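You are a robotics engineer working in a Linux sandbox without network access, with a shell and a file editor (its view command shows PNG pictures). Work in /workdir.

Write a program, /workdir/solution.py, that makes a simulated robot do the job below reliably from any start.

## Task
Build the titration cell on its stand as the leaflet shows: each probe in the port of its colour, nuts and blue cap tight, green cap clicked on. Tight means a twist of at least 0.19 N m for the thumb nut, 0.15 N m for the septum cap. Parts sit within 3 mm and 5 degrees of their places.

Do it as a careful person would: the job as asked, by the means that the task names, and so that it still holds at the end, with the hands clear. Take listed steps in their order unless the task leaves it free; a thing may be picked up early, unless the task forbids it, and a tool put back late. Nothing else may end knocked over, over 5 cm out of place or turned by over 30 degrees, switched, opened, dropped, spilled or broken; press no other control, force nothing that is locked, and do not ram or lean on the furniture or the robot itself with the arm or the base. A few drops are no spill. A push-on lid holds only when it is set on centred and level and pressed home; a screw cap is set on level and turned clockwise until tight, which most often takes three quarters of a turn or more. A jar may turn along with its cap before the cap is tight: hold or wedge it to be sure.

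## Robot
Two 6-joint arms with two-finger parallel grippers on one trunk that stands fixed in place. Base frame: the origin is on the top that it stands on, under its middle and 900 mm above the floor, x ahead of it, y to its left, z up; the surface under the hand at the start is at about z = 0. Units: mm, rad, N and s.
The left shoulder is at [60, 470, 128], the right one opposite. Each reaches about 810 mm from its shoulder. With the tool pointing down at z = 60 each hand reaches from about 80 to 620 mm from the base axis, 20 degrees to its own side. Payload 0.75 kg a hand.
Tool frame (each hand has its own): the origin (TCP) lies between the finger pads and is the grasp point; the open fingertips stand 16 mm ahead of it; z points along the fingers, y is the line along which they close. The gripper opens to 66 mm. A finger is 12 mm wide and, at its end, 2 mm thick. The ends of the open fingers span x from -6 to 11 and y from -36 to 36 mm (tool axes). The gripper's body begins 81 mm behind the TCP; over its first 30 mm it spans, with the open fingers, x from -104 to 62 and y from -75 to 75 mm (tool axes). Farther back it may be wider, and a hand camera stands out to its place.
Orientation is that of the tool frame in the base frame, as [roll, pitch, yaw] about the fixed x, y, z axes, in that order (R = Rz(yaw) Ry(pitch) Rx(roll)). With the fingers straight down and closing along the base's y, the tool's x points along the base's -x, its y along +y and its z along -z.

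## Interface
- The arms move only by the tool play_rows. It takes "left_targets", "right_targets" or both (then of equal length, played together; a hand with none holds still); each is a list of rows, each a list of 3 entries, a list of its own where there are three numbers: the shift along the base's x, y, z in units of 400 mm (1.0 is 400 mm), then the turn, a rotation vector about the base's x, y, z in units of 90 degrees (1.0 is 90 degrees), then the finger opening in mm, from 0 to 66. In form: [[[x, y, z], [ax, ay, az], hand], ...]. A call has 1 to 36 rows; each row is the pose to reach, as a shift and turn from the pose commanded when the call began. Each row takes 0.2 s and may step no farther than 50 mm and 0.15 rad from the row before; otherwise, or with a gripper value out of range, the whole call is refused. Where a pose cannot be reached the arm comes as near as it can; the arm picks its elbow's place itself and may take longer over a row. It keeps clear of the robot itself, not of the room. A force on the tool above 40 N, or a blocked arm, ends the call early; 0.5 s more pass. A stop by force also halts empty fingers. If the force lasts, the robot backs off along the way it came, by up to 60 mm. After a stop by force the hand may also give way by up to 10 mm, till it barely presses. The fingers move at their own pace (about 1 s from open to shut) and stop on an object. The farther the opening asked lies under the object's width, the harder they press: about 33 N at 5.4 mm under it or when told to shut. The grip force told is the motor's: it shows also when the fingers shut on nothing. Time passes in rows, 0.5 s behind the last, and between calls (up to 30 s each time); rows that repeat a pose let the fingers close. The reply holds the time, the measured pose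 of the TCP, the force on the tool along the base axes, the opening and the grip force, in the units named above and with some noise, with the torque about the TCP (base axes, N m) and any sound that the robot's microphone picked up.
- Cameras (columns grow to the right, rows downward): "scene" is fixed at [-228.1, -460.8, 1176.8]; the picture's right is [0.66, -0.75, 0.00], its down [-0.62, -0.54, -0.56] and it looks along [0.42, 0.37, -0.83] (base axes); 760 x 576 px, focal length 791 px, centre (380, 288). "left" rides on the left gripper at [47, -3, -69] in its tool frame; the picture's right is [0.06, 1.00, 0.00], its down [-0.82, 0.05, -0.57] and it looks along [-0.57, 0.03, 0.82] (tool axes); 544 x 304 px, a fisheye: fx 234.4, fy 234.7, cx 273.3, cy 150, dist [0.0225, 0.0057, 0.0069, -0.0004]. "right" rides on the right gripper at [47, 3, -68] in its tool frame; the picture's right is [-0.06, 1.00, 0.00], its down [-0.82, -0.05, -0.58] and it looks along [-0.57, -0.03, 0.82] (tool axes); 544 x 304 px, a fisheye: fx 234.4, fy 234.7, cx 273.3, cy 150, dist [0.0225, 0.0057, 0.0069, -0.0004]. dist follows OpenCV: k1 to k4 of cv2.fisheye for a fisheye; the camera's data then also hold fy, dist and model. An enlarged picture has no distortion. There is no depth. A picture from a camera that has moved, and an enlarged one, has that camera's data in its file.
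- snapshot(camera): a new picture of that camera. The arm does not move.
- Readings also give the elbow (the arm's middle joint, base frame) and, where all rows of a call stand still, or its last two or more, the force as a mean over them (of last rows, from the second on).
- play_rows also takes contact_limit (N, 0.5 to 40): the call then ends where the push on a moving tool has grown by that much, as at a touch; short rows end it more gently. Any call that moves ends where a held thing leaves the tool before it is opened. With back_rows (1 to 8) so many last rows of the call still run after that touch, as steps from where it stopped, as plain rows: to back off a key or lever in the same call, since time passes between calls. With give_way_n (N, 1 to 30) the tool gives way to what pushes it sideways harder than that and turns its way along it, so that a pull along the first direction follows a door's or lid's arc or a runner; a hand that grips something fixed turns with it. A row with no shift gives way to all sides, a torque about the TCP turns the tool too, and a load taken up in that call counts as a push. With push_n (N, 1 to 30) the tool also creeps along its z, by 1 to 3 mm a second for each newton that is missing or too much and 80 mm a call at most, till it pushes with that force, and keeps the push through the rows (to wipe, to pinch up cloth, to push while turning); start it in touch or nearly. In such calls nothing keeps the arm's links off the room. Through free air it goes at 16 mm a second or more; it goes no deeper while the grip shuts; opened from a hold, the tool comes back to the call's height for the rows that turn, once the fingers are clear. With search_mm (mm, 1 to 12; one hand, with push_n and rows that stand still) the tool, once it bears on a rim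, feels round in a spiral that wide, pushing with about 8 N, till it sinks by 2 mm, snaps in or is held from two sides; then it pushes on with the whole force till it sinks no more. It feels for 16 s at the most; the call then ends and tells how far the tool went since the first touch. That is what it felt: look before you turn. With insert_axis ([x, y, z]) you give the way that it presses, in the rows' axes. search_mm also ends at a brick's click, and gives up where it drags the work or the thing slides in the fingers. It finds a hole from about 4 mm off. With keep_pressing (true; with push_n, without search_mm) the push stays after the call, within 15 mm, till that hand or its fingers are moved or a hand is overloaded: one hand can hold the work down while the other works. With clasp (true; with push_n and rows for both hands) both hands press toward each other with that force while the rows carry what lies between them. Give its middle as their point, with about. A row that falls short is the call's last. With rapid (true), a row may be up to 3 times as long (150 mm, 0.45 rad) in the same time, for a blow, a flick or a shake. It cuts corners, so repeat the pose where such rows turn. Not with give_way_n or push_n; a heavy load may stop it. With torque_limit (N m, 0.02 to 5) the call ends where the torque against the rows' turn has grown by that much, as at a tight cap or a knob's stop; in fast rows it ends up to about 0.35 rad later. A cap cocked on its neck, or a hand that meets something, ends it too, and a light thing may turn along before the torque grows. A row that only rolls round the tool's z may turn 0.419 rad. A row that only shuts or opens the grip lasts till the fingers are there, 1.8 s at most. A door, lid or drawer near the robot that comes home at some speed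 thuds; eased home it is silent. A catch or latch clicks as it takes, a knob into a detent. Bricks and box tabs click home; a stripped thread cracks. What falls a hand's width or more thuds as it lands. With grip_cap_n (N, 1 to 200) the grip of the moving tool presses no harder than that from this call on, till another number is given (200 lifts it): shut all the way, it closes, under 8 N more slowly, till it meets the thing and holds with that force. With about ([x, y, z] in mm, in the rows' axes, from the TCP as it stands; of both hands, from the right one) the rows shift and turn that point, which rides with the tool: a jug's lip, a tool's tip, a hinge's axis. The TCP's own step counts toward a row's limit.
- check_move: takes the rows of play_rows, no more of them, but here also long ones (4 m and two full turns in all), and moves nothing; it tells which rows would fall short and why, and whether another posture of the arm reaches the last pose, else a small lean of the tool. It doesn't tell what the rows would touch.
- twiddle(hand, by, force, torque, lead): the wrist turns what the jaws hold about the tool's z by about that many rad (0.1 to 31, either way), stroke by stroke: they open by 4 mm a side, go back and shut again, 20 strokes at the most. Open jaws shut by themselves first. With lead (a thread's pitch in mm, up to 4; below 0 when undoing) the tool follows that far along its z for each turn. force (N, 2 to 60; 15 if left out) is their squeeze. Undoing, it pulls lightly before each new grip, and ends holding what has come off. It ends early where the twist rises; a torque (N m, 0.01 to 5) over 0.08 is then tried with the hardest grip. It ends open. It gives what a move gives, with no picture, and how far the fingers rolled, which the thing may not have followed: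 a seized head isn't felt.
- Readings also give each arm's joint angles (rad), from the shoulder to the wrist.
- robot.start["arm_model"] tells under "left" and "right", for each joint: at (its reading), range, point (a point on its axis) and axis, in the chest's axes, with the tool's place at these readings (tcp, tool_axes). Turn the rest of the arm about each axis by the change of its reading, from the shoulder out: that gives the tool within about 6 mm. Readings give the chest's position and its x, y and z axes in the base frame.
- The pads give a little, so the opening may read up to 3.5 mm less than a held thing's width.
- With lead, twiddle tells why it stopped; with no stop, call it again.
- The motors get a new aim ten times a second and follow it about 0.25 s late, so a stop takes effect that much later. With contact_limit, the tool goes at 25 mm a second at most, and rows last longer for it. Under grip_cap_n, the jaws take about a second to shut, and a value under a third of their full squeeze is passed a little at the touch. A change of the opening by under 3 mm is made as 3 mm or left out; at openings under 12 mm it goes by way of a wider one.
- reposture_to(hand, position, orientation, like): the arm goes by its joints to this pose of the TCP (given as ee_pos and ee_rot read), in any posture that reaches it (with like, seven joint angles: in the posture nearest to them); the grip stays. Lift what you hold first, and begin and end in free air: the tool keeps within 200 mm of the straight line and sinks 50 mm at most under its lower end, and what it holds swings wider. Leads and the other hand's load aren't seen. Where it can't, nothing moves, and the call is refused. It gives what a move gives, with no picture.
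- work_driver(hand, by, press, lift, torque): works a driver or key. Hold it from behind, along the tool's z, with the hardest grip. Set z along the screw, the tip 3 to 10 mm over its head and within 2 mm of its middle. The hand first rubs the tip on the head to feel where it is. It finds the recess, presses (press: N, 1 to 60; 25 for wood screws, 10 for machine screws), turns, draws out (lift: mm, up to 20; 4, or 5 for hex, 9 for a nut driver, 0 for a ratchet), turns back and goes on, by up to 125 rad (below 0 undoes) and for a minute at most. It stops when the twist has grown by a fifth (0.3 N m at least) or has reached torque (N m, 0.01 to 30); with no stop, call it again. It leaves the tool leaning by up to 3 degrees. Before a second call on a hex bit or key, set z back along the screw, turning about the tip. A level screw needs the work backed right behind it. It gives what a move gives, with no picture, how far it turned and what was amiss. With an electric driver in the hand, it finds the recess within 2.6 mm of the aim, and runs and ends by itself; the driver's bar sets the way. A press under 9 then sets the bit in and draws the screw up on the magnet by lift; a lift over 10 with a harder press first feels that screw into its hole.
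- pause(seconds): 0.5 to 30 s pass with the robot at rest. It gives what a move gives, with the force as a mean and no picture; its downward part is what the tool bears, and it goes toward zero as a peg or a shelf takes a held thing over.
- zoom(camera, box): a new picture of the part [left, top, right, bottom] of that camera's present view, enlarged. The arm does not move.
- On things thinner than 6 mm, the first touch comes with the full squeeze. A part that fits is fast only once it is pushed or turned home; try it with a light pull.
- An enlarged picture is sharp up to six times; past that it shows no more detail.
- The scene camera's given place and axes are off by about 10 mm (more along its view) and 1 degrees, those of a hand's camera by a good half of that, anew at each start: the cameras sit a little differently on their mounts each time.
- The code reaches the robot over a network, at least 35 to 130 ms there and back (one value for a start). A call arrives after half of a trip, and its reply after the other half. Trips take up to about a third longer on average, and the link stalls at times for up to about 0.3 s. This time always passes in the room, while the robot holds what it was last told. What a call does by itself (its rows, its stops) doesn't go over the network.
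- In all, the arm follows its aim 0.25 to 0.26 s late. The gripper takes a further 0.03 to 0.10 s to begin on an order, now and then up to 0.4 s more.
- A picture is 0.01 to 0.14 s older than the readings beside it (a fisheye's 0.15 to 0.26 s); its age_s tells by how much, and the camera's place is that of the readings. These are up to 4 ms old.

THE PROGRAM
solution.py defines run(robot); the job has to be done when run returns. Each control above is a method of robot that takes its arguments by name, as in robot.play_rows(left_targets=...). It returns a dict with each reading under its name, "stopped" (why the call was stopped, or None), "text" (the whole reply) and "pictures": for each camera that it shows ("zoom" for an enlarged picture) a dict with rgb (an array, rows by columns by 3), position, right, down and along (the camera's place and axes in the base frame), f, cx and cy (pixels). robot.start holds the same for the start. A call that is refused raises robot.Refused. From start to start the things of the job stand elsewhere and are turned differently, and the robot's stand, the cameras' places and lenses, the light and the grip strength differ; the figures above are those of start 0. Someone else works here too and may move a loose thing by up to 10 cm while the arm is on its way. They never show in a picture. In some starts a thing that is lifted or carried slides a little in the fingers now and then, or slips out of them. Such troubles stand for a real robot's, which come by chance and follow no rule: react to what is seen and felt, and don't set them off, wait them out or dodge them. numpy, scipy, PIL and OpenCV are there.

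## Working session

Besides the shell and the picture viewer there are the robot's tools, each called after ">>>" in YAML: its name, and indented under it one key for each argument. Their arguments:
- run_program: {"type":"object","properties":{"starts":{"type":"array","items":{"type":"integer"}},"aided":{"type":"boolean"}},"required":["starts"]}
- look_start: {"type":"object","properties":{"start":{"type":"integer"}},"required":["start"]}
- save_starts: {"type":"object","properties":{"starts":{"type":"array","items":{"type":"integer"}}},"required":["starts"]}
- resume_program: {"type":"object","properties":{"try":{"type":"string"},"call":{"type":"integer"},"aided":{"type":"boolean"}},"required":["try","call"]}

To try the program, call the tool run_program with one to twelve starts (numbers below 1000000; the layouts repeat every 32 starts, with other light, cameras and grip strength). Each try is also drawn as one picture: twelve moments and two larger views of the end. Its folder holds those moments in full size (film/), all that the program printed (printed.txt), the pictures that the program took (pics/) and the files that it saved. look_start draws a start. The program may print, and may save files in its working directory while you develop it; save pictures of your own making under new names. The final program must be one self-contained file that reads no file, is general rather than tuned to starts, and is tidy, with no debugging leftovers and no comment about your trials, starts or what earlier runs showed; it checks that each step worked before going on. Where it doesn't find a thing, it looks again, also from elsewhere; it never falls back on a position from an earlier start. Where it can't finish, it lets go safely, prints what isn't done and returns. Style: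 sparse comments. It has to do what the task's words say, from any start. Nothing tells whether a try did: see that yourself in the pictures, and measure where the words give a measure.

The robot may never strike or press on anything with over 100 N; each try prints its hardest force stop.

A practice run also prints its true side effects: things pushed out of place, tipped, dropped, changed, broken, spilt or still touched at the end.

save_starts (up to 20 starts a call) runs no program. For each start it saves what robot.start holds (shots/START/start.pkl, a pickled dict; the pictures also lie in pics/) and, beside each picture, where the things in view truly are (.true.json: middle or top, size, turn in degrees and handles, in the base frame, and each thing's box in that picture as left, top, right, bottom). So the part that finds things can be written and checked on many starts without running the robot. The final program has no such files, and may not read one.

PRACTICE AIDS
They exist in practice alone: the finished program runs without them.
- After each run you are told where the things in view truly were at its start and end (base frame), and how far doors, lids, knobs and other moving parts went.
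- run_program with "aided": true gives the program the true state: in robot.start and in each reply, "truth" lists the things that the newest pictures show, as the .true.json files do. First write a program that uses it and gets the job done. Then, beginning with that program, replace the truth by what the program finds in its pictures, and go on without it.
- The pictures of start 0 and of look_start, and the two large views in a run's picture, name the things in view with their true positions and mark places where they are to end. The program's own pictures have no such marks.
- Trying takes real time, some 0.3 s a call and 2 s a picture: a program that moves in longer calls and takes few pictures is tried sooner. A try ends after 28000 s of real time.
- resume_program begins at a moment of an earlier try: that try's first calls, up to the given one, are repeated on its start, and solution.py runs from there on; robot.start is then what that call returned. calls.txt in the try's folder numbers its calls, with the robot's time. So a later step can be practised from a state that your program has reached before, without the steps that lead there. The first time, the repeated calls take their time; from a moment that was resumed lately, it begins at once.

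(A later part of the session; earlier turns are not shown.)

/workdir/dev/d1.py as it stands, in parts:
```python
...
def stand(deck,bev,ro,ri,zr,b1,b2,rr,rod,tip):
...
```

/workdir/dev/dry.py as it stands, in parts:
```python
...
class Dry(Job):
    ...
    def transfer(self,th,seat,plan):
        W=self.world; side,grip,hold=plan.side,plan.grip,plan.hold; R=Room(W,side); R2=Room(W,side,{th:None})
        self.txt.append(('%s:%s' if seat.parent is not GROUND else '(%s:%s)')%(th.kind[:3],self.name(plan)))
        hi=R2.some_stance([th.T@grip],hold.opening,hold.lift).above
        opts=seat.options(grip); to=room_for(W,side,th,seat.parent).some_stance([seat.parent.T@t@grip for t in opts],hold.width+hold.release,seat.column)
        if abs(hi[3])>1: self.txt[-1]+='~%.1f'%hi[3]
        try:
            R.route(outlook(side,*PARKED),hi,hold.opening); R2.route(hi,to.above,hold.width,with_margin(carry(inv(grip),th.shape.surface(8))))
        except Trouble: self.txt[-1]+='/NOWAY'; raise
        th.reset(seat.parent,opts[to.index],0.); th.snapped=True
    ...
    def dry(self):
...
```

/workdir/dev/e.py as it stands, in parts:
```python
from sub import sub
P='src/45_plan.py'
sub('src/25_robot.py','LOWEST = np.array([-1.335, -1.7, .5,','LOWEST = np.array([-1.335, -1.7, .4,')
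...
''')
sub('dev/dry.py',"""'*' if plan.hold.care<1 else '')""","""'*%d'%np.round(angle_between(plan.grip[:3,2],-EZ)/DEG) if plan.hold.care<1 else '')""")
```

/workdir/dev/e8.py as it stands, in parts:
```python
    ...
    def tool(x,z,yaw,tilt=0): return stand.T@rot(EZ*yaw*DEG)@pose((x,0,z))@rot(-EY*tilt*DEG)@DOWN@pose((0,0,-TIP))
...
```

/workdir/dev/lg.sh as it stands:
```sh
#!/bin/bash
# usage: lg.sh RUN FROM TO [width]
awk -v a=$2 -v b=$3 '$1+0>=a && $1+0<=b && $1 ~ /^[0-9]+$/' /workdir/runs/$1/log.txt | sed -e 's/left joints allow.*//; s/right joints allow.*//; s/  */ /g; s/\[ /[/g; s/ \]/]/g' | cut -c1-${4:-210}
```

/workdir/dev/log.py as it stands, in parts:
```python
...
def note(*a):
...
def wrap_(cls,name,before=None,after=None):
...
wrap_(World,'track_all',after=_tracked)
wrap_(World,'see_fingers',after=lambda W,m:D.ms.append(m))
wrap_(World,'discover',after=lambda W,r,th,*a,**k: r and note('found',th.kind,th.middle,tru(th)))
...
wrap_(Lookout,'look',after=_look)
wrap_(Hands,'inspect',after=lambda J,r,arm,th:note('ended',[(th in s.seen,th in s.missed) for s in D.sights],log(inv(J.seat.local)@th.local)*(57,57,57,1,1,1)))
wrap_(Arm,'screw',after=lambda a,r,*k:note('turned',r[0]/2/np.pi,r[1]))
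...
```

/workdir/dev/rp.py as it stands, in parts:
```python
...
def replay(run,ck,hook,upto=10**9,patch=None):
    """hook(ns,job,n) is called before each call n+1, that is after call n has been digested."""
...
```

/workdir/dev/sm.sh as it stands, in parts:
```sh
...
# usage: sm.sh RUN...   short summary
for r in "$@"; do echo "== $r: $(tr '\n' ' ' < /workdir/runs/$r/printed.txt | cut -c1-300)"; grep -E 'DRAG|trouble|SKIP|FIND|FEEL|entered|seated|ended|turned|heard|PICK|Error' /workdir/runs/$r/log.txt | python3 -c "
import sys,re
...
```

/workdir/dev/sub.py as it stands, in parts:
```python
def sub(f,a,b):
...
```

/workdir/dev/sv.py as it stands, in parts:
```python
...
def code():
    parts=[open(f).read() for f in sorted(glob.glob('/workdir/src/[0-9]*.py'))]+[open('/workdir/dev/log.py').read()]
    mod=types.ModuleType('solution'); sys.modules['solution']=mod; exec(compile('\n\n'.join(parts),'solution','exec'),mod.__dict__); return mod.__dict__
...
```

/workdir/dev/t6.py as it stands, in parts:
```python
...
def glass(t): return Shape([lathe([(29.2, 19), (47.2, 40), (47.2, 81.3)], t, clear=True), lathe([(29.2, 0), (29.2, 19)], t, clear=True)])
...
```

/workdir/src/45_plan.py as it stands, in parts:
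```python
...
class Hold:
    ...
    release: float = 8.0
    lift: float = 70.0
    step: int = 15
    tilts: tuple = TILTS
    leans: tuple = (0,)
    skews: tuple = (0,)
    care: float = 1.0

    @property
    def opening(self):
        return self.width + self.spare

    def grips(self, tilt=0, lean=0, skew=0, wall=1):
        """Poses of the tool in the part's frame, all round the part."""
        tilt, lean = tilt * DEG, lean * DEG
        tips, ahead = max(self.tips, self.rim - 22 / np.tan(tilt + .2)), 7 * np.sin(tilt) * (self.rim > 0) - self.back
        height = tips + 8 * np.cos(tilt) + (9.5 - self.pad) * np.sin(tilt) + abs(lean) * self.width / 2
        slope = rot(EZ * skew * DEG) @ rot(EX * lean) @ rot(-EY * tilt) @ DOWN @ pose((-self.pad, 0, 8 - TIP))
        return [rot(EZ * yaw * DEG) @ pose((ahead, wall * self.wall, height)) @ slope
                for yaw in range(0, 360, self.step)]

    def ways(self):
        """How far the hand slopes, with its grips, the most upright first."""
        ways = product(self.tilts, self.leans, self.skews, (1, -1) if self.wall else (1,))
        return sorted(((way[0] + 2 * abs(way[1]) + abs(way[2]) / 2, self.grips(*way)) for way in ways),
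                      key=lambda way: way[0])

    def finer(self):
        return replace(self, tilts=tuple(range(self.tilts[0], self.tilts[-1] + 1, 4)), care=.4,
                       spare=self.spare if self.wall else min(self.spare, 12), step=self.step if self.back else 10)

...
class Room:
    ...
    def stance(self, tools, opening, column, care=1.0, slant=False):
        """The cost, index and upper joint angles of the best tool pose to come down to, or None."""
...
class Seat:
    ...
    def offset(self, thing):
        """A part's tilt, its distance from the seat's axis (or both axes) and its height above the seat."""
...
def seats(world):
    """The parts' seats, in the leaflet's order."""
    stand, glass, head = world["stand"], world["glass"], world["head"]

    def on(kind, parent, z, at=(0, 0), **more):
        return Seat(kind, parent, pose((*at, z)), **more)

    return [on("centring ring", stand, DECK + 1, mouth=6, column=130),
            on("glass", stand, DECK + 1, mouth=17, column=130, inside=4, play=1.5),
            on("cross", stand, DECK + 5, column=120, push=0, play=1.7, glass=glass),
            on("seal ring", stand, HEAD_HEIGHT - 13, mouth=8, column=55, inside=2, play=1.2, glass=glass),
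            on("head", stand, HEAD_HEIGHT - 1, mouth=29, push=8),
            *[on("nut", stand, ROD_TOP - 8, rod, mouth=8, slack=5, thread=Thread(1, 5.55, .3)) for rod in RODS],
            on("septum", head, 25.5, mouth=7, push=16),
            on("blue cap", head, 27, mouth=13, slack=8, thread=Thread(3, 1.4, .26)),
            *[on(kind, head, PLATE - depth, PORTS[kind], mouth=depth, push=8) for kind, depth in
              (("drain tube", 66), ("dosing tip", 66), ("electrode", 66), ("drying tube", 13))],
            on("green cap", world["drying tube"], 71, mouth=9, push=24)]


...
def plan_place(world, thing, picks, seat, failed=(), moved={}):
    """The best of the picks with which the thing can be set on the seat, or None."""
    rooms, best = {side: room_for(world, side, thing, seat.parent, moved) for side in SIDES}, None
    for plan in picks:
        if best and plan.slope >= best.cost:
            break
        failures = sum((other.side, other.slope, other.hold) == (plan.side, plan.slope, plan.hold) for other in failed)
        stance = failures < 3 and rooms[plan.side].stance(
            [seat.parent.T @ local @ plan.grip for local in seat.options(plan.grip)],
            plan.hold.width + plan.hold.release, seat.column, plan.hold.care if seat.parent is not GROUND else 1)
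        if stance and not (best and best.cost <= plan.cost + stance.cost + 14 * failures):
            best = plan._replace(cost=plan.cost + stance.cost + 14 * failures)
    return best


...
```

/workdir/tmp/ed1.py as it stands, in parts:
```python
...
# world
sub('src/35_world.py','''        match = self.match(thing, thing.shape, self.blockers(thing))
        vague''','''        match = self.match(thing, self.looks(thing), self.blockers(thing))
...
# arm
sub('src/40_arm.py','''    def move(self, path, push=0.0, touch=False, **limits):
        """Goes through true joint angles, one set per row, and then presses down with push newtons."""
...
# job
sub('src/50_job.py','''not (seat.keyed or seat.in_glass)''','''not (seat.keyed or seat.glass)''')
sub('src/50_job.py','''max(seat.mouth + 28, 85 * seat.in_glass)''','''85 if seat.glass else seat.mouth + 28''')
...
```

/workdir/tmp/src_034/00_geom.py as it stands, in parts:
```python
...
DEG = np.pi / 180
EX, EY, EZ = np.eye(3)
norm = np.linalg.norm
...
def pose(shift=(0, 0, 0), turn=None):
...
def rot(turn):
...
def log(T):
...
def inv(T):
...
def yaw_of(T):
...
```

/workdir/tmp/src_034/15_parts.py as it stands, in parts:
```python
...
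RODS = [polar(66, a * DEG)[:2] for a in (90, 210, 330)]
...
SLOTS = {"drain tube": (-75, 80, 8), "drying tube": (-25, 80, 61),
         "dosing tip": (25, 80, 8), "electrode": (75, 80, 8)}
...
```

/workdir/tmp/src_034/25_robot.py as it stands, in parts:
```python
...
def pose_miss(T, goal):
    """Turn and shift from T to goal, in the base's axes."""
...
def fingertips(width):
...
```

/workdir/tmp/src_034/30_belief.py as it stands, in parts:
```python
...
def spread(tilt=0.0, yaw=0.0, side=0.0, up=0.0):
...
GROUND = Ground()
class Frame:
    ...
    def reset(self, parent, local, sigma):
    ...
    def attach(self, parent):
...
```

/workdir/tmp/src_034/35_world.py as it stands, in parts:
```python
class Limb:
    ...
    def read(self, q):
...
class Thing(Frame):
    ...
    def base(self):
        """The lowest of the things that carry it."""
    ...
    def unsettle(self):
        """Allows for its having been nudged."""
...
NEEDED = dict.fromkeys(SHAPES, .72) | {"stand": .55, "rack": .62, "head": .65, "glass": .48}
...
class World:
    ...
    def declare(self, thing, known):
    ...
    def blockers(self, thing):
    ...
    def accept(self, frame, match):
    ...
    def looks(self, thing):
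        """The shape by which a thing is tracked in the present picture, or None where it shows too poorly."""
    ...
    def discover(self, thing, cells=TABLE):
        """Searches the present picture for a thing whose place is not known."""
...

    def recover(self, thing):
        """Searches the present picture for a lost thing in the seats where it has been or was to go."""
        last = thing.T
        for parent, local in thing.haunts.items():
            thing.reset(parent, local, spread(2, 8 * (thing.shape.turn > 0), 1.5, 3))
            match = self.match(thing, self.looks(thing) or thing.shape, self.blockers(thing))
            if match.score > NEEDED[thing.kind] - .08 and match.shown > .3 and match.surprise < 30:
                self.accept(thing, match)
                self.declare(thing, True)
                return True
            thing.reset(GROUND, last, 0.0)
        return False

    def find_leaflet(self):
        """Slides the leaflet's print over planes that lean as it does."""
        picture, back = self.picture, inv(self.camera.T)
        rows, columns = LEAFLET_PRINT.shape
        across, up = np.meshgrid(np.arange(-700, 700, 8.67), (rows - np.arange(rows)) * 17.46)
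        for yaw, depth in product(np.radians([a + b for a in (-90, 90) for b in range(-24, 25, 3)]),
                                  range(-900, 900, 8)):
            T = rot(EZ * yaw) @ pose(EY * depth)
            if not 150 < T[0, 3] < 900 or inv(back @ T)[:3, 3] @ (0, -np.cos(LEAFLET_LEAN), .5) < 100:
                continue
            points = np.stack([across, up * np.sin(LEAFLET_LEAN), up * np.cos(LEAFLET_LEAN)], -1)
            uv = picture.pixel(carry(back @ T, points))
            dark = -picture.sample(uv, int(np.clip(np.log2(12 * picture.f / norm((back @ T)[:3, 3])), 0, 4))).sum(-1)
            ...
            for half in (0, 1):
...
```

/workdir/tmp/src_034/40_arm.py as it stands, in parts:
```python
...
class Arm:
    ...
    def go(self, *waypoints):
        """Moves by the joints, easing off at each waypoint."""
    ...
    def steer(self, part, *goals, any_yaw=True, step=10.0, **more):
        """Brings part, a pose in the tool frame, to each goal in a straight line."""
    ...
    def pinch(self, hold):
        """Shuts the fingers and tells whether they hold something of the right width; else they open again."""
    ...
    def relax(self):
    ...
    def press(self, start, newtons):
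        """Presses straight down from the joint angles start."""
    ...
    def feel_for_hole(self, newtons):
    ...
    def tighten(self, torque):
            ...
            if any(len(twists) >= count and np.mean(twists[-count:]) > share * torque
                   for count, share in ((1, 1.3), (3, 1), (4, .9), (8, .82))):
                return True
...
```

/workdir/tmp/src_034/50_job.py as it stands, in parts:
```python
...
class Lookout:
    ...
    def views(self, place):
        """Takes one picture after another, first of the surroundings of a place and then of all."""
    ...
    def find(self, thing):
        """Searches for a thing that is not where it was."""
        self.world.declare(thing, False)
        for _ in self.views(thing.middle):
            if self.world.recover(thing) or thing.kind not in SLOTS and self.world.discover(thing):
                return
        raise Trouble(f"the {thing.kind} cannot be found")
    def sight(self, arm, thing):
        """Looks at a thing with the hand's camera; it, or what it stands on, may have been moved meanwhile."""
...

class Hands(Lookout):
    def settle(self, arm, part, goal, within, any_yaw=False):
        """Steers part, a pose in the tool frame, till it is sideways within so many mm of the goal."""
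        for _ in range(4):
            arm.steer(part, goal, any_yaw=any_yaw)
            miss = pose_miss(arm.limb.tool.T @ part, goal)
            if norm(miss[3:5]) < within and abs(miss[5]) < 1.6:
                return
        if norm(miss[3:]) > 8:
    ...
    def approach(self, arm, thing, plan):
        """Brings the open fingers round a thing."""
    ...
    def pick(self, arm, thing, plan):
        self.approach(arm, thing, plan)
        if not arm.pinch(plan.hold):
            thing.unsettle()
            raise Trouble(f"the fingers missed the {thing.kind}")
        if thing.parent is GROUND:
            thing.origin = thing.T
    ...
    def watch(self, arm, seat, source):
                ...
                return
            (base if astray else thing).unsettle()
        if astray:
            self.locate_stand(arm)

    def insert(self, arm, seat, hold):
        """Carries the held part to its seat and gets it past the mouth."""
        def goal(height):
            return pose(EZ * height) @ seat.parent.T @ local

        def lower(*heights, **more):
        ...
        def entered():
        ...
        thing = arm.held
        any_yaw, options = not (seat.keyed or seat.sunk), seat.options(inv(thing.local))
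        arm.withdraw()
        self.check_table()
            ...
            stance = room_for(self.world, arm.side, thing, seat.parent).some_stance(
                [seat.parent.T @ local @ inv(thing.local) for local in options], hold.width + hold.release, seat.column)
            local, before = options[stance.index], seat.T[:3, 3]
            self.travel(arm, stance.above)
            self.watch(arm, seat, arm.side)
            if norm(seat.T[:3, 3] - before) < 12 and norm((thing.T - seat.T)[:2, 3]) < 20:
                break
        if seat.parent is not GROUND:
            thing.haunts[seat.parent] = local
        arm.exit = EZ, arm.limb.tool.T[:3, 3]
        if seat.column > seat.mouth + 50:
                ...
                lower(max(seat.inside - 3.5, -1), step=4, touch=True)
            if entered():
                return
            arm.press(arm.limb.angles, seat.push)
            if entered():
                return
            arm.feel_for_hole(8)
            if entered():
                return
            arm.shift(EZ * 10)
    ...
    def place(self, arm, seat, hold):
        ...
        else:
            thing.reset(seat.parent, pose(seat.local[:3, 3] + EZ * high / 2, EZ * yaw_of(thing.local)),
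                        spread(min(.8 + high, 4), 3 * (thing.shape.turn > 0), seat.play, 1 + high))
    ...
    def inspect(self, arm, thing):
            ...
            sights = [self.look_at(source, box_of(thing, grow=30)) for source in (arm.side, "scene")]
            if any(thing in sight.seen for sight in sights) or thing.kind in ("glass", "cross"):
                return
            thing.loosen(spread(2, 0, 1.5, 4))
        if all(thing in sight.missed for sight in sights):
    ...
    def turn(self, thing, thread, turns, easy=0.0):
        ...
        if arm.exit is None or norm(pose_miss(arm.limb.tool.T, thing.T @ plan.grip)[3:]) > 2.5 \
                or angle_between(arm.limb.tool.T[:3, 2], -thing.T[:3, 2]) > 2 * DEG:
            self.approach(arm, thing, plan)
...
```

```bash
cd /workdir; grep -n "found cross\|FIND cross\|PICK cross" runs/036_start37/log.txt; bash dev/lg.sh 036_start47 210 222 220; cat dev/rp.py | head -60
```

```text
14:  7 found cross [447.2   -8.3    7.79] 
142: 96 PICK cross left slope 87* [447. -23.   9.]
153:102 FIND cross
164:112 found cross [65.92 56.7   5.75] true [65. 62.  6.] tilt0 z[0.0, 12.0] est-true [ 0.9 -5.3 -0.3]
166:112 PICK cross right slope 33 [66. 57.  6.]
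198:134 PICK cross left slope 13 [197. -31.   6.]
210 # s f2758 head99/0 stan66/0
210 glass true [485. -267. 79.] tilt0 z[38.0, 120.0] est-true [2.7 -0.5 -0.9] | stand e [2.1 -0.5 0.9]
210 ended [(True, False), (False, False)] [-0.02 0.24 109.52 -0.63 -1.04 -0.96]
210 STEP cross real 626 cpu 20
210 PICK cross left slope 24 [621. 219. 5.]
211 . play r 33 t380 p [183.8 -672.4 313.9] F [2.5 -4.5 3.8] Mz 0.00 q-0.05 w 11.50 0.00 
212 . play l 35 t388 p [609.1 231.4 95.9] F [-10. 4. -0.5] Mz -0.03 q-0.28 w 24.30 0.10 
213 # l f686 fing98/3 cros65/4
213 cross true [621. 217. 9.] tilt8 z[-1.0, 18.0] est-true [-0.3 1.2 -3.9] | stand e [2.2 -0.7 0.9]
214 . play l 6 t390 p [612. 229.6 48.] F [0.8 -1.1 2.5] Mz -0.02 q-0.29 w 24.30 0.00 
215 # l f718 fing100/2 cros60/2
215 cross true [621. 217. 9.] tilt8 z[-1.0, 18.0] est-true [-0.4 1. -4.2] | stand e [2.2 -0.7 0.9]
216 . play l 4 t392 p [611.7 229.3 28.] F [-1.5 0.1 1.3] Mz -0.06 q-0.29 w 24.30 0.00 
217 . play l 1 t393 p [611.7 229. 28.] F [-0.6 -0.1 2.9] Mz -0.03 q-0.30 w 8.80 32.80 
217 PLACE cross [340. -32. 0.]
218 . play l 11 t396 p [609.7 229.3 97.7] F [0.7 -0.2 -3.5] Mz 0.03 q-0.27 w 8.80 33.20 
219 # s f684 rack100/0 head79/0 drai100/0 seal97/0 gree95/0 nut100/0 nut100/0 nut86/0 sept100/1 stan70/0
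219 cross true [620. 217. 79.] tilt7 z[70.0, 88.0] est-true [-0.3 1.8 -4.4] inhand [0.1 -0.3 0. 0.2 0.6 0.3] | stand e [2.2 -0.7 0.9]
220 . play l 22 t401 p [332. -14.8 91.8] F [-1.2 1.8 0.] Mz -0.01 q0.21 w 0.00 23.50 stopped in row 21 (left hand): the held thing left the tool; the commanded pose is now the measured one stopped in row 21 (left hand): 
220 trouble the cross has slipped out of the fingers
220 FIND cross
221 # s f2282 rack96/2 drai100/0 dosi100/0!(14) dryi85/1 sept98/0 stan77/0!(9)
221 found cross [338.17 -31.78 5.75] true [336. -32. 6.] tilt0 z[0.0, 12.0] est-true [2.2 0.2 -0.3]
221 PICK cross right slope 13 [338. -32. 6.]
222 . play l 35 t409 p [244.5 671.2 301.1] F [3.6 3.4 2.8] Mz 0.03 q0.03 w 0.00 23.50 
"""Offline replay of a run folder with its own solution.py, from a checkpoint."""
import pickle,json,glob,os,sys,cv2,numpy as np,tempfile,types
sys.path.insert(0,'/workdir')
from mont import mont
class End(BaseException): pass
def files(run):
    folder='/workdir/runs/'+run; calls=pickle.load(open(folder+'/calls.pkl','rb'))
    fs=sorted([f for f in glob.glob(folder+'/pics/*.png') if int(os.path.basename(f).split('_')[0])>0],key=lambda f:int(os.path.basename(f).split('_')[0]))
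    idx=[n for n,c in enumerate(calls,1) if c[0] in('zoom','snapshot')]
    assert len(fs)==len(idx),(len(fs),len(idx))
    return calls,dict(zip(idx,fs))
def picture(f):
    d=json.load(open(f[:-4]+'.json')); d['rgb']=cv2.imread(f)[...,::-1].copy(); return d
def replay(run,ck,hook,upto=10**9,patch=None):
    """hook(ns,job,n) is called before each call n+1, that is after call n has been digested."""
    folder='/workdir/runs/'+run; calls,pics=files(run); os.chdir(tempfile.mkdtemp())
    mod=types.ModuleType('solution'); sys.modules['solution']=mod; ns=mod.__dict__
    exec(compile(open(folder+'/solution.py').read(),'solution','exec'),ns); ns['_save']=lambda J:None
    if patch: patch(ns)
    D=ns['D']; D.n=ck; box={}
    class R:
        start={'truth':[]}; Refused=type('Refused',(Exception,),{})
        def __getattr__(s,name):
            def f(**k):
                n=D.n; hook(ns,box['J'],n-1)
                if n>min(upto,len(calls)): raise End
                c=calls[n-1]; assert c[0]==name,(n,name,c[0]); rep=dict(c[2])
                if n in pics: rep['pictures']={'zoom' if name=='zoom' else k['camera']:picture(pics[n])}
                return rep
            return f
    box['J']=ns['load_job']('%s/ck_%03d.pkl'%(folder,ck),ns['Proxy'](R()))
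    try: box['J'].work()
    except End: pass
    return ns,box['J']
```

```bash
cd /workdir; grep -n "found" runs/036_start47/log.txt | cut -c1-150 | head -20; cd dev;  python slides.py $(ls ../runs | grep -E '^036_') 2>&1 | cut -c1-200 | awk '/carries/ || /tilt([4-9]|[1-9][0-9])/ || /inhand\[ *-?[3-9]/'; cat ../dev/lib.py | head -70
```

```text
8:  7 found stand [ 711.06 -148.45   76.5 ] true [ 730. -148.   77.] tilt0 z[0.0, 153.0] est-true [-18.9  -0.5  -0.5]
9:  7 found rack [485.02 147.51  37.23] 
10:  7 found head [ 437.45 -521.93   15.97] true [ 470. -523.   16.] tilt0 z[0.0, 32.0] est-true [-32.5   1.1  -0. ]
11:  7 found seal ring [ 649.46 -444.39    6.  ] true [ 677. -441.    6.] tilt0 z[0.0, 12.0] est-true [-27.5  -3.4  -0. ]
12:  7 found centring ring [ 401.69 -306.74    7.99] true [ 428. -310.    8.] tilt0 z[0.0, 16.0] est-true [-26.3   3.3  -0. ]
13:  7 found glass [ 366.68 -158.17   40.65] true [ 390. -163.   41.] tilt0 z[0.0, 82.0] est-true [-23.3   4.8  -0.4]
14:  7 found blue cap [456.59 158.89  14.6 ] true [471. 153.  15.] tilt0 z[4.0, 25.0] est-true [-14.4   5.9  -0.4]
15:  7 found green cap [437.6  342.23   9.49] true [448. 335.  10.] tilt0 z[0.0, 19.0] est-true [-10.4   7.2  -0.5]
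16:  7 found septum [ 562.39 -136.35    7.  ] true [ 583. -138.    7.] tilt0 z[0.0, 14.0] est-true [-20.6   1.6  -0. ]
17:  7 found nut [546.49 346.7    8.5 ] true [556. 342.   9.] tilt0 z[0.0, 17.0] est-true [-9.5  4.7 -0.5]
18:  7 found nut [641.73 126.86   8.5 ] true [656. 125.   9.] tilt0 z[0.0, 17.0] est-true [-14.3   1.9  -0.5]
19:  7 found nut [492.79 258.02  10.63] true [505. 253.  13.] tilt0 z[4.0, 21.0] est-true [-12.2   5.   -2.4]
20:  7 found cross [607.76 220.31   7.59] true [621. 217.   9.] tilt8 z[-1.0, 18.0] est-true [-13.2   3.3  -1.4]
332:221 found cross [338.17 -31.78   5.75] true [336. -32.   6.] tilt0 z[0.0, 12.0] est-true [ 2.2  0.2 -0.3]
387:254 found seal ring [ 780.56 -430.29    5.99] true [ 777. -431.    6.] tilt0 z[0.0, 12.0] est-true [ 3.6  0.7 -0. ]
036_start11 22 carries
   239 seal ring tilt7 d[-0.3 -1.2 -0.8] inhand[ 0.3 -0.1  0.1  0.2 -0.3  1. ]
036_start16 18 carries
036_start19 16 carries
   536 blue cap tilt14 d[ 2.4 -2.5  1.5] inhand[ 0.6 -0.1  0.   1.  -0.8  1.5]
036_start2 16 carries
036_start35 23 carries
   612 septum tilt2 d[-1.1  1.2 -1.9] inhand[ 6.6  1.7  0.  -1.   0.2 -1. ]
036_start37 17 carries
036_start42 15 carries
036_start46 18 carries
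   95 cross tilt8 d[-1.2  0.5 -3.1] inhand[-0.2  0.1 -0.1 -0.6 -0.7  1. ]
036_start47 25 carries
   219 cross tilt7 d[ 0.1  0.8 -0.2] inhand[ 0.1 -0.3  0.   0.2  0.6  0.3]
036_start49 25 carries
036_start50 18 carries
   148 seal ring tilt23 d[-1.1  5.  22.3] inhand[-0.1 -0.2  0.1 -0.6 -0.5  0.2]
036_start8 17 carries
import glob,pickle,sys,json,time,os
sys.path.insert(0,'/workdir')
from mont import mont
for _f in sorted(glob.glob('/workdir/src/[0-8]*.py')): exec(compile(open(_f).read(),_f,'exec'))
np.set_printoptions(suppress=True, precision=2, linewidth=170)
NAMES={'cell stirrer stand':'stand','centring ring':'centring ring','glass titration cell':'glass','stirring cross':'cross','seal ring':'seal ring','cell head':'head','rubber septum':'septum','drying tube':'drying tube','platinum electrode':'electrode','dosing tip':'dosing tip','drain tube':'drain tube','thumb nut':'nut','septum cap':'blue cap','vent cap':'green cap','probe holder':'rack'}
def true_pose(t):
    T=pose([*t['centre'][:2],t['centre'][2]-t['size'][2]/2 if t['tilt'] else t['foot_top_z'][0]],EZ*t['yaw']*DEG)
    if t['name']=='cell head': T=T@pose([0,-11.5,0])
    return T
def dec(rec):
    d=dict(rec); d['rgb']=cv2.imdecode(rec['png'],1)[...,::-1].copy(); return d
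def overlay(rgb,ms,k=1,crop=None,size=360):
    img=np.ascontiguousarray(rgb[...,::-1]); o=np.zeros(2)
    if crop is not None:
        uv=crop.picture.project(crop.T,crop.points,crop.normals)[0]; c=(uv.min(0)+uv.max(0))/2; h=np.ptp(uv,axis=0).max()*.62+4
        k=size/2/h; o=c-h
        img=cv2.warpAffine(img,np.array([[k,0,-k*o[0]],[0,k,-k*o[1]]]),(size,size),flags=cv2.INTER_CUBIC)
    elif k!=1: img=cv2.warpAffine(img,np.array([[k,0,0],[0,k,0.]]),(int(img.shape[1]*k),int(img.shape[0]*k)),flags=cv2.INTER_CUBIC)
    for m in ms:
        if m.count<12 or not hasattr(m,'fits') or len(m.fits)!=len(m.points): continue
        uv=m.picture.project(m.T,m.points,m.normals)[0]
        for u,f in zip((uv-o)*k,m.fits):
            if (abs(u)<5000).all(): cv2.circle(img,tuple(int(x) for x in np.round(u*16)),12,(0,255,0) if f>.5 else (255,0,255),-1,cv2.LINE_AA,4)
    return img
def myq(h,q): return np.array(q)[[0,1,3,4,5,6]]*SIGNS[h]
def rec_q(r):
    T=np.eye(4); T[:3,:3]=r['R']; T[:3,3]=r['p']; return follow(r['hand'],myq(r['hand'],r['q']),T)
def wire(img,W,shape,T,col=(0,255,255),k=1):
    back=inv(W.camera.T)@T
    for s in shape.solids:
        P=carry(back,s.corners)
        if P[:,2].min()<5: continue
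        h=cv2.convexHull((W.picture.pixel(P)*k*16).clip(-1e6,1e6).astype(np.int32)); cv2.polylines(img,[h],True,col,1,cv2.LINE_AA,4)
    return img
def draw_world(W,rgb,ms=(),k=1):
    img=overlay(rgb,ms,k)
    for sh,T in W.fixtures(): wire(img,W,sh,T,k=k)
    for l in W.limbs.values():
        if l.side==W.source: continue
        for sh,T in l.bodies()+[(finger_shapes(round(l.width)),l.tool.T)]: wire(img,W,sh,T,(255,200,0),k=k)
    return img
def errors(W,truth):
    out={}
    for t in W.things:
        c=[true_pose(u) for u in truth if NAMES[u['name']]==t.kind]
        if not c: continue
        if not t.known: out.setdefault(t.kind,[]).append(None); continue
        T=min(c,key=lambda T:norm(T[:3,3]-t.T[:3,3])); y=0
        if t.shape.turn: y=((yaw_of(t.T)-yaw_of(T)+t.shape.turn/2)%t.shape.turn-t.shape.turn/2)/DEG
        out.setdefault(t.kind,[]).append(np.r_[t.T[:3,3]-T[:3,3],y])
    return out
def top_view(W,k=.33,extra=()):
    img=np.full((int(1000*k),int(1500*k),3),235,np.uint8)
    px=lambda P:np.c_[(750-P[:,1])*k,(900-P[:,0])*k]
    for sh,T in W.fixtures()+[(t.shape,t.T) for t in sorted(W.things,key=lambda t:-t.shape.radius) if t.known]+list(extra):
        for s in (sh.solids[:1] if sh is MAST else sh.solids):
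            c=(120,120,120) if s.colour is None else tuple(float(v) for v in np.clip(130+unit(s.colour)[::-1]*130,0,255))
            cv2.polylines(img,[cv2.convexHull((px(carry(T,s.corners))*16).astype(np.int32))],True,c,1,cv2.LINE_AA,4)
    for h in SIDES:
        for r in (480,600): cv2.circle(img,tuple(int(v) for v in px(shoulder(h)[None])[0]),int(r*k),(200,170,170),1,cv2.LINE_AA)
    return img
```

```bash
cd /workdir; python - <<'EOF'
import re,glob,numpy as np
# settle statistics at picks: number of settle moves and z change over the pinch
rows=[]
for f in sorted(glob.glob('runs/03[236]_*/log.txt')):
    L=[l for l in open(f)]
    for i,l in enumerate(L):
        if ' PLACE ' in l and ' play ' in L[i-1]:
            j=i-1; zs=[]
            while ' play ' in L[j]:
                p=re.search(r'p \[(.*?)\]',L[j])[1].split(); zs.append([float(x) for x in p]); j-=1
            zs=np.array(zs[::-1])
            if len(zs)>1: rows.append((f.split('/')[1],l.split()[0],l.split()[2],len(zs)-1,zs[-1]-zs[-2],zs[:,2]))
print(len(rows),np.bincount([r[3] for r in rows]))
d=np.array([r[4] for r in rows]); print(np.percentile(abs(d[:,2]),[50,90,99]))
for r in rows:
    if abs(r[4][2])>1.8 or r[3]>3: print(r[0],r[1],r[2],r[3],r[4].round(1),r[5])
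EOF
```

```text
548 [  0 359 104  43  42]
[0.5 1.8 3.4]
032_start0 191 nut 1 [ 0.6  0.7 -2.3] [31.1 28.8]
032_start0 252 nut 1 [-0.8 -0.8 -4. ] [24.1 20.1]
032_start0 629 drying 4 [-0.8  1.  -0.4] [133.7 128.9 130.  127.8 127.4]
032_start0 656 drain 4 [-0.6 -0.2 -0.6] [110.7 110.8 110.8 110.9 110.3]
032_start14 254 nut 1 [-1.1 -0.3 -2.3] [20.3 18. ]
032_start14 316 nut 4 [-0.1  0.4  0.1] [20.2 17.7 17.8 18.6 18.7]
032_start14 602 dosing 1 [-0.4  0.3 -3.2] [111.4 108.2]
032_start15 72 glass 4 [0.7 0.7 1. ] [75.7 74.3 74.4 74.9 75.9]
032_start17 154 glass 1 [-0.7  0.3 -2.6] [84.6 82. ]
032_start17 658 septum 1 [-0.3 -0.3 -2.6] [20.9 18.3]
032_start17 796 electrode 1 [-0.9  0.  -2.4] [110.4 108. ]
032_start17 898 green 1 [-0.1 -0.5 -2.7] [24.1 21.4]
032_start3 274 nut 1 [-0.3  0.1 -2.3] [24.1 21.8]
032_start3 571 septum 1 [-0.2  0.  -2.6] [32.  29.4]
032_start3 594 septum 1 [-0.3 -0.3 -1.8] [23.2 21.4]
032_start3 615 blue 1 [ 0.  -0.3 -1.8] [23.2 21.4]
032_start4 252 cross 4 [-0.2 -0.4  2. ] [31.1 29.9 24.8 31.2 33.2]
032_start4 299 seal 1 [-1.1  0.2 -2.4] [18.6 16.2]
032_start4 769 green 1 [-0.6  1.1 -3.4] [21.9 18.5]
032_start4 906 green 4 [-0.8  0.1  0.1] [24.1 23.9 24.  23.5 23.6]
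033_start1 49 centring 4 [-0.7  0.2 -0.2] [24.2 24.1 24.8 23.2 23. ]
033_start1 499 septum 1 [-0.3  0.5 -1.9] [24.  22.1]
033_start1 524 blue 4 [ 0.1 -0.5 -0.4] [19.9 19.9 24.5 23.3 22.9]
033_start1 584 drain 4 [0.  0.1 0. ] [111.  112.9 113.8 112.2 112.2]
033_start1 637 dosing 4 [-0.1  0.   0.1] [112.4 110.3 114.3 112.2 112.3]
033_start1 671 electrode 4 [ 0.7  0.8 -0.3] [112.6 112.8 111.1 111.9 111.6]
033_start10 85 glass 1 [-0.2 -1.  -3.2] [78.9 75.7]
033_start12 655 green 1 [-0.6  0.6 -2.1] [24.3 22.2]
033_start13 121 cross 4 [0.5 0.3 0.1] [26.9 26.9 26.4 25.5 25.6]
033_start13 307 nut 4 [ 1.4 -1.7  2.5] [16.8 18.1 17.8 19.5 22. ]
033_start13 560 drying 1 [-0.2  0.4 -2.7] [129.6 126.9]
033_start15 55 centring 1 [-1.8 -0.8 -3.3] [25.3 22. ]
033_start15 102 septum 1 [-0.2 -0.2 -1.9] [26.5 24.6]
033_start15 213 cross 1 [ 0.1  2.4 -3.7] [29.1 25.4]
033_start15 266 cross 4 [ 0.3  0.2 -0.1] [61.9 61.7 61.6 61.5 61.4]
033_start15 756 blue 1 [-1.8  1.6 -2. ] [21.2 19.2]
033_start15 913 electrode 4 [0.1 0.  0.2] [114.8 116.2 115.7 117.  117.2]
033_start18 100 cross 2 [-0.6 -0.2 -2. ] [27.2 26.8 24.8]
033_start18 266 nut 1 [-0.8  1.  -2.1] [19.4 17.3]
033_start18 569 septum 2 [-0.7  0.2 -1.9] [22.2 20.8 18.9]
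033_start18 748 green 1 [-0.3  1.8 -3.4] [23.  19.6]
033_start36 249 cross 4 [ 0.3 -0.5  0.3] [65.1 63.6 63.2 63.5 63.8]
033_start36 795 drain 1 [ 0.  -0.4 -2.2] [114.3 112.1]
033_start36 894 green 4 [-0.6 -0.8  0.3] [23.  21.8 24.4 21.  21.3]
033_start5 214 nut 4 [1.1 0.7 4.8] [35.5 34.4 33.  32.9 37.7]
033_start6 135 cross 4 [-0.6  0.8 -0.9] [20.4 20.5 23.1 23.1 22.2]
033_start6 317 nut 1 [ 0.5  1.8 -3. ] [24.3 21.3]
033_start6 569 drying 4 [0.1 0.  0.2] [126.5 128.8 128.9 124.8 125. ]
033_start6 595 drain 4 [ 0.2  0.2 -0.2] [116.8 114.  117.4 114.9 114.7]
033_start6 706 green 4 [-0.6  0.6  0.2] [21.2 19.7 19.6 19.7 19.9]
033_start7 219 head 1 [-0.9 -0.8 -2.3] [33.1 30.8]
033_start7 380 nut 4 [ 1.3 -0.8  0.2] [20.2 20.2 21.1 20.1 20.3]
033_start7 549 septum 1 [-0.5  0.6 -2.3] [23.5 21.2]
033_start9 635 electrode 1 [-0.4 -0.9 -3.7] [115.9 112.2]
036_start11 182 cross 4 [-0.8 -0.4  0.4] [61.7 60.6 59.9 60.1 60.5]
036_start11 366 nut 4 [ 0.4  0.9 -2.5] [15.9 15.1 19.  14.7 12.2]
036_start11 645 blue 1 [-0.5  1.1 -1.8] [13.5 11.7]
036_start11 784 drying 1 [-0.3 -0.2 -2.2] [126.1 123.9]
036_start16 498 septum 4 [-0.6  1.1 -3.1] [21.4 20.2 24.9 19.1 16. ]
036_start16 689 dosing 4 [-0.1  0.  -0.1] [185.1 182.8 182.9 182.8 182.7]
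036_start19 653 drain 1 [-1.  -1.  -2.4] [115.1 112.7]
036_start2 68 glass 1 [-0.3  0.7 -1.9] [74.9 73. ]
036_start2 493 septum 1 [-1.  -0.6 -1.9] [27.7 25.8]
036_start35 274 head 4 [ 0.2 -0.2  0.2] [32.4 32.2 32.2 32.3 32.5]
036_start35 782 drying 4 [ 0.  -0.1 -0.2] [132.2 129.3 132.6 128.5 128.3]
036_start35 810 dosing 4 [0.1 0.1 0. ] [120.  116.2 116.2 116.2 116.2]
036_start37 49 centring 4 [ 0.  -0.3  0.1] [25.5 24.4 24.5 24.6 24.7]
036_start37 77 glass 4 [ 0.4 -0.1  0.1] [75.2 74.7 73.7 74.6 74.7]
036_start37 657 drain 4 [ 0.1 -0.5  0.9] [115.2 111.1 111.4 113.6 114.5]
036_start37 708 dosing 3 [-0.5  0.3 -2. ] [114.3 113.3 112.3 110.3]
036_start37 739 electrode 4 [0.  0.7 0.2] [118.  116.5 116.2 116.7 116.9]
036_start46 302 nut 1 [-0.6  1.1 -3.1] [19.7 16.6]
036_start46 456 septum 4 [0.1 0.  0.2] [19.1 22.1 20.5 26.4 26.6]
036_start46 700 green 1 [-0.7  0.7 -2.1] [24.7 22.6]
036_start47 830 drying 4 [1.  0.9 0.5] [132.1 132.2 129.9 129.8 130.3]
036_start47 886 electrode 4 [0.9 0.9 3. ] [118.7 115.  114.1 114.9 117.9]
036_start49 71 nut 4 [-0.2  0.1 -0.3] [16.6 22.2 22.3 20.8 20.5]
036_start49 374 nut 1 [-0.2  0.8 -3. ] [25.3 22.3]
036_start49 664 septum 1 [-0.8 -0.3 -2.5] [22.1 19.6]
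036_start49 711 blue 1 [-0.7 -0.7 -2.8] [19.2 16.4]
036_start49 906 green 1 [-0.7 -0.1 -2.3] [24.7 22.4]
036_start50 197 seal 4 [0.5 0.1 0. ] [137.3 136.7 136.5 135.  135. ]
036_start50 303 nut 4 [-0.1  0.   0.1] [16.  15.2 14.3 15.  15.1]
036_start50 640 drying 4 [ 0.3 -0.7  0.2] [130.7 124.8 127.7 130.4 130.6]
036_start8 216 nut 1 [-0.5  0.6 -3.2] [24.2 21. ]
036_start8 515 septum 4 [-0.4 -1.3  0.4] [22.7 24.  22.4 23.2 23.6]
036_start8 537 blue 1 [-0.9  1.  -3.8] [21.5 17.7]
036_start8 610 dosing 1 [-0.2  0.6 -2.4] [112.4 110. ]
```

```bash
cd /workdir/dev; python - <<'EOF'
from sub import sub
# seats: live glass axis, options are turns
sub('src/45_plan.py','''    @property
    def local(self):
        """In or on the glass, the seat lies halfway between its axis and the stand's."""
        return pose(self.glass.local[:3, 3] * (.5, .5, 0)) @ self.nominal if self.glass else self.nominal

    @property
    def T(self):
        return self.parent.T @ self.local

    def options(self, grip):
        """The poses on its parent that a part in this grip may be given."""
        if self.sunk:
            return [self.local @ rot(EZ * (np.arctan2(-y, -x) - yaw_of(grip))) for x, y in RODS]
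        return [self.local @ rot(EZ * yaw * DEG) for yaw in range(0, 360, 360 if self.keyed else 15)]
''','''    def local(self, height=0.0):
        """The pose on the parent. A part enters the glass on its axis and ends halfway to that of the stand."""
        share = 1 if height > self.mouth > 0 else .5
        aside = self.glass.local[:3, 3] * (share, share, 0) if self.glass else 0
        return pose(aside + EZ * height) @ self.nominal

    @property
    def T(self):
        return self.parent.T @ self.local()

    def turns(self, grip):
        """The turns about the seat's axis that a part in this grip may be given."""
        if self.sunk:
            return [rot(EZ * (np.arctan2(-y, -x) - yaw_of(grip))) for x, y in RODS]
        return [rot(EZ * yaw * DEG) for yaw in range(0, 360, 360 if self.keyed else 15)]
''')
sub('src/45_plan.py','''[seat.parent.T @ local @ plan.grip for local in seat.options(plan.grip)]''','''[seat.T @ turn @ plan.grip for turn in seat.turns(plan.grip)]''')
sub('src/45_plan.py','''mouth=8, column=55, inside=2, play=1.2, glass=glass)''','''mouth=8, column=55, inside=2, push=0, play=1.2, glass=glass)''')
sub('src/50_job.py','''            return pose(EZ * height) @ seat.parent.T @ local
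''','''            return seat.parent.T @ seat.local(height) @ turn
''')
sub('src/50_job.py','''        any_yaw, options = not (seat.keyed or seat.sunk), seat.options(inv(thing.local))
''','''        any_yaw, turns = not (seat.keyed or seat.sunk), seat.turns(inv(thing.local))
''')
sub('src/50_job.py','''                [seat.parent.T @ local @ inv(thing.local) for local in options], hold.width + hold.release, seat.column)
            local, before = options[stance.index], seat.T[:3, 3]
''','''                [seat.T @ turn @ inv(thing.local) for turn in turns], hold.width + hold.release, seat.column)
            turn, before = turns[stance.index], seat.T[:3, 3]
''')
sub('src/50_job.py','''            if norm(seat.T[:3, 3] - before) < 12 and norm((thing.T - seat.T)[:2, 3]) < 20:
''','''            tilt, aside, _ = seat.offset(thing)
            if norm(seat.T[:3, 3] - before) < 12 and aside < 20 and tilt < 9 * DEG:
''')
sub('src/50_job.py','''            thing.haunts[seat.parent] = local
''','''            thing.haunts[seat.parent] = seat.local() @ turn
''')
sub('src/50_job.py','''            if entered():
                return
            arm.press(arm.limb.angles, seat.push)
            if entered():
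                return
            arm.feel_for_hole(8)
            if entered():
''','''            if not entered():
                arm.press(arm.limb.angles, seat.push)
            if not (entered() or seat.glass):
                arm.feel_for_hole(8)
            if entered():
''')
sub('src/50_job.py','''pose(seat.local[:3, 3] + EZ * high / 2, EZ * yaw_of(thing.local))''','''pose(seat.local(high / 2)[:3, 3], EZ * yaw_of(thing.local))''')
# settle, pick
sub('src/50_job.py','''        for _ in range(4):
            arm.steer(part, goal, any_yaw=any_yaw)
            miss = pose_miss(arm.limb.tool.T @ part, goal)
            if norm(miss[3:5]) < within and abs(miss[5]) < 1.6:
''','''        for upward in (1.6, 2, 2.4, 2.8):
            arm.steer(part, goal, any_yaw=any_yaw)
            miss = pose_miss(arm.limb.tool.T @ part, goal)
            if norm(miss[3:5]) < within and abs(miss[5]) < upward:
''')
sub('src/50_job.py','''        self.approach(arm, thing, plan)
        if not arm.pinch(plan.hold):
            thing.unsettle()
''','''        self.approach(arm, thing, plan)
        arm.relax()
        if not arm.pinch(plan.hold):
            thing.unsettle()
''')
sub('src/40_arm.py','''((1, 1.3), (3, 1), (4, .9), (8, .82))''','''((1, 1.3), (2, 1), (4, .88), (8, .82))''')
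# pivot search
sub('src/35_world.py','''    def recover(self, thing):
        """Searches the present picture for a lost thing in the seats where it has been or was to go."""
        last = thing.T
        for parent, local in thing.haunts.items():
            thing.reset(parent, local, spread(2, 8 * (thing.shape.turn > 0), 1.5, 3))
            match = self.match(thing, self.looks(thing) or thing.shape, self.blockers(thing))
            if match.score > NEEDED[thing.kind] - .08 and match.shown > .3 and match.surprise < 30:
                self.accept(thing, match)
                self.declare(thing, True)
                return True
            thing.reset(GROUND, last, 0.0)
        return False
''','''    def recover(self, thing, guesses, doubt):
        """Searches the present picture for a missing thing in some likely poses, each given with its parent."""
        def suppose(guess):
            thing.reset(*guess, doubt)
            return self.match(thing, self.looks(thing) or thing.shape, self.blockers(thing))

        last = thing.parent, thing.local
        found = [(match.score - match.surprise / 300, guess) for guess in guesses for match in [suppose(guess)]
                 if match.score > NEEDED[thing.kind] - .08 and match.shown > .3 and match.surprise < 30]
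        if found:
            self.accept(thing, suppose(max(found, key=lambda entry: entry[0])[1]))
            self.declare(thing, True)
        else:
            thing.reset(*last, doubt)
        return bool(found)
''')
sub('src/50_job.py','''        self.world.declare(thing, False)
        for _ in self.views(thing.middle):
            if self.world.recover(thing) or thing.kind not in SLOTS and self.world.discover(thing):
''','''        world, doubt = self.world, spread(2, 8 * (thing.shape.turn > 0), 1.5, 3)
        world.declare(thing, False)
        thing.attach(GROUND)
        for _ in self.views(thing.middle):
            if world.recover(thing, thing.haunts.items(), doubt) or thing.kind not in SLOTS and world.discover(thing):
''')
sub('src/50_job.py','''            (base if astray else thing).unsettle()
''','''            if astray:
                base.unsettle()
            else:
                guesses = [(thing.parent, pivot @ thing.local) for pivot in PIVOTS]
                self.world.recover(thing, guesses, spread(4, 5 * (thing.shape.turn > 0), 4, 3))
''')
sub('src/50_job.py','''class Hands(Lookout):
''','''# How a part may have swivelled between the fingertips.
PIVOTS = [np.eye(4)] + [pose(8 * EZ, axis * angle * DEG) @ pose(-8 * EZ)
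                        for axis in (EX, EY) for angle in (-30, -20, -10, 10, 20, 30)]


class Hands(Lookout):
''')
sub('src/50_job.py','''            if any(thing in sight.seen for sight in sights) or thing.kind in ("glass", "cross"):
                return
''','''            cocked = thing.kind == "seal ring" and thing in sights[0].missed
            if any(thing in sight.seen for sight in sights) and not cocked or thing.kind in ("glass", "cross"):
                return
''')
sub('dev/dry.py',"opts=seat.options(grip)","opts=[seat.local()@t for t in seat.turns(grip)]")
sub('dev/log.py',"log(inv(J.seat.local)@th.local)","log(inv(J.seat.local())@th.local)")
sub('dev/log.py',"wrap_(World,'see_fingers'","wrap_(World,'recover',after=lambda W,r,th,*a:note('RECOVER',th.kind,r))\nwrap_(World,'see_fingers'")
sub('dev/sm.sh',"FIND|FEEL","FIND|RECOVER|FEEL")
EOF
grep -n "seat.local\|\.options(" ../src/*; ls ../runs/036_start50/ck*; sed -n 1,40p fl.py
```

```text
../src/50_job.py:231:            return seat.parent.T @ seat.local(height) @ turn
../src/50_job.py:253:            thing.haunts[seat.parent] = seat.local() @ turn
../src/50_job.py:298:            thing.reset(seat.parent, pose(seat.local(high / 2)[:3, 3], EZ * yaw_of(thing.local)),
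../runs/036_start50/ck_040.pkl
../runs/036_start50/ck_063.pkl
../runs/036_start50/ck_086.pkl
../runs/036_start50/ck_140.pkl
../runs/036_start50/ck_215.pkl
../runs/036_start50/ck_239.pkl
../runs/036_start50/ck_294.pkl
../runs/036_start50/ck_355.pkl
../runs/036_start50/ck_525.pkl
../runs/036_start50/ck_551.pkl
../runs/036_start50/ck_608.pkl
../runs/036_start50/ck_631.pkl
../runs/036_start50/ck_659.pkl
../runs/036_start50/ck_686.pkl
../runs/036_start50/ck_714.pkl
../runs/036_start50/ck_741.pkl
import sys,re,numpy as np,glob
from rp import *
def span(run):
    L=open('/workdir/runs/%s/log.txt'%run).read().split('\n')
    a=[int(l.split()[0]) for l in L if 'STEP cross' in l][0]; b=[int(l.split()[0]) for l in L if 'STEP seal' in l][0]
    return a,b
for run in sys.argv[1:]:
    a,b=span(run); seen=set()
    def hook(ns,J,n):
        W=J.world
        if W.picture is None or id(W.picture) in seen or W.source=='scene': return
        seen.add(id(W.picture)); hook.keep.append(W.picture)
        g=W['glass']
        if np.linalg.norm((W.limbs[W.source].tool.T-g.T)[:2,3])>40: return
        out=[]
        for r,col in ((26.8,ns["GREY"]),(26.8,-ns["BEIGE"]),(26.8,-ns["BEIGE"]+ns["GREY"]*.3),(26.8,-ns["BEIGE"]*.5),(25,-ns["BEIGE"]),(28.5,-ns["BEIGE"])):
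            sh=ns['Shape']([ns['drum'](1,0,.1,.01)],[ns["rim"](r,4,col)])
            T=ns['inv'](W.camera.T)@g.T
            m=ns['Match'](W.picture,sh,T,np.diag(ns['spread'](.01,0,2,.01)**2),W.blockers(g))
            out.append('%d'%(m.score*100)+('(%.2f)'%np.median(m.miss[m.fits>.5]) if m.score>.1 else ''))
        print(run,n,'z%.0f'%W.limbs[W.source].tool.T[2,3],'shown%.2f'%m.shown,*out)
    hook.keep=[]
    replay(run,a,hook,b)
```

```bash
cd /workdir/dev; cat > pv.py <<'EOF'
import sys,re,textwrap,copy
from rp import *
src=open('/workdir/src/35_world.py').read()
rec=textwrap.dedent(src[src.index('    def recover('):src.index('    def find_leaflet')])
job=open('/workdir/src/50_job.py').read(); piv=job[job.index('PIVOTS ='):job.index('class Hands')]
def test(run,ck,at):
    def hook(ns,J,n):
        if n==at:
            exec(rec+piv,ns); W=J.world; th=[a.held for a in J.arms.values() if a.held][0]
            import time; t0=time.time(); print('before',ns['tru'](th),ns['angle_between'](th.T[:3,2],ns['EZ'])*57)
            r=ns['recover'](W,th,[(th.parent,p@th.local) for p in ns['PIVOTS']],ns['spread'](4,5*(th.shape.turn>0),4,3))
            print(run,at,r,ns['tru'](th),ns['angle_between'](th.T[:3,2],ns['EZ'])*57,'%.2fs'%(time.time()-t0))
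    replay(run,ck,hook,at+1)
test('036_start50',140,150)
test('036_start50',140,176)
test('036_start50',239,251)
EOF
python pv.py 2>&1 | tail; cd ..; python - <<'EOF'
import re,glob
# how often is a held thing missed by the hand camera?
for f in sorted(glob.glob('runs/03[236]_*/log.txt')):
    L=open(f).read().split('\n')
    for a,b in zip(L,L[1:]):
        if ' # ' in a and ' # s' not in a and 'inhand' in b:
            k=b.split()[1][:4]; m=re.findall(k+r' ?(\d+)/(\d+)(!\((\d+)\))?',a)
            if m and all(x[2] and int(x[3])>40 for x in m): print(f[5:-8],a.split()[0],k,m[0][:3],re.search(r'tilt\d+',b)[0] if 'tilt' in b else '',end='; ')
EOF
```

```text
before true [217. 148. 152.] tilt22 z[124.0, 180.0] est-true [ 5.  -1.4 21.6] 0.5289770896443874
036_start50 150 True true [217. 148. 152.] tilt22 z[124.0, 180.0] est-true [ 1.3 -4.6 -0.1] 22.523534322998376 0.30s
before true [221. 152. 176.] tilt0 z[170.0, 182.0] est-true [ 1.7 -5.  -0.1] 0.13754220075141455
036_start50 176 True true [221. 152. 176.] tilt0 z[170.0, 182.0] est-true [ 1.7 -4.9 -0. ] 0.11601692267125632 0.31s
before true [283. 147. 191.] tilt0 z[182.0, 200.0] est-true [ 1.9 -4.9 -1.2] 0.6650304904463408
036_start50 251 True true [283. 147. 191.] tilt0 z[182.0, 200.0] est-true [ 1.9 -4.7 -1. ] 2.519219463835242 0.24s
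032_start0 75 glas ('59', '0', '!(43)') tilt3; 032_start0 79 glas ('58', '0', '!(52)') tilt4; 032_start0 80 glas ('60', '3', '!(46)') tilt4; 032_start15 76 glas ('46', '1', '!(44)') tilt0; 032_start15 77 glas ('53', '2', '!(47)') tilt0; 032_start17 182 glas ('55', '5', '!(41)') tilt0; 032_start17 186 glas ('58', '0', '!(43)') tilt4; 032_start17 187 glas ('57', '3', '!(47)') tilt4; 032_start17 188 glas ('56', '5', '!(43)') tilt4; 032_start17 191 glas ('39', '4', '!(48)') tilt4; 032_start17 192 glas ('41', '2', '!(44)') tilt4; 032_start17 193 glas ('40', '3', '!(52)') tilt4; 032_start3 94 glas ('28', '2', '!(66)') tilt2; 032_start3 95 glas ('50', '2', '!(75)') tilt2; 032_start3 96 glas ('28', '9', '!(55)') tilt2; 032_start3 98 glas ('24', '5', '!(48)') tilt2; 032_start3 99 glas ('24', '4', '!(51)') tilt2; 032_start3 100 glas ('28', '4', '!(57)') tilt2; 032_start3 103 glas ('34', '5', '!(61)') tilt2; 032_start3 104 glas ('45', '4', '!(57)') tilt2; 032_start3 105 glas ('37', '3', '!(50)') tilt2; 032_start3 185 glas ('61', '3', '!(71)') tilt1; 032_start4 79 glas ('50', '1', '!(42)') tilt1; 032_start4 80 glas ('57', '1', '!(45)') tilt1; 032_start4 81 glas ('57', '0', '!(45)') tilt1; 032_start4 83 glas ('53', '1', '!(45)') tilt0; 032_start4 84 glas ('61', '1', '!(46)') tilt0; 032_start4 85 glas ('53', '1', '!(45)') tilt0; 032_start4 88 glas ('52', '0', '!(45)') tilt0; 032_start4 89 glas ('53', '0', '!(45)') tilt0; 032_start4 90 glas ('55', '0', '!(45)') tilt0; 032_start4 157 glas ('46', '4', '!(43)') tilt1; 032_start4 158 glas ('48', '4', '!(43)') tilt1; 032_start4 159 glas ('43', '2', '!(45)') tilt1; 032_start4 161 glas ('44', '9', '!(47)') tilt1; 032_start4 162 glas ('56', '1', '!(45)') tilt1; 032_start4 163 glas ('57', '1', '!(45)') tilt1; 032_start4 166 glas ('30', '6', '!(71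)') tilt1; 032_start4 167 glas ('11', '6', '!(45)') tilt1; 032_start4 168 glas ('42', '1', '!(54)') tilt1; 033_start10 210 head ('47', '10', '!(76)') tilt1; 033_start18 200 seal ('49', '4', '!(56)') tilt3; 036_start37 197 head ('43', '11', '!(68)') tilt0; 036_start50 150 seal ('31', '3', '!(59)') tilt22; 036_start50 151 seal ('28', '0', '!(58)') tilt22; 036_start50 152 seal ('30', '0', '!(60)') tilt22; 
```

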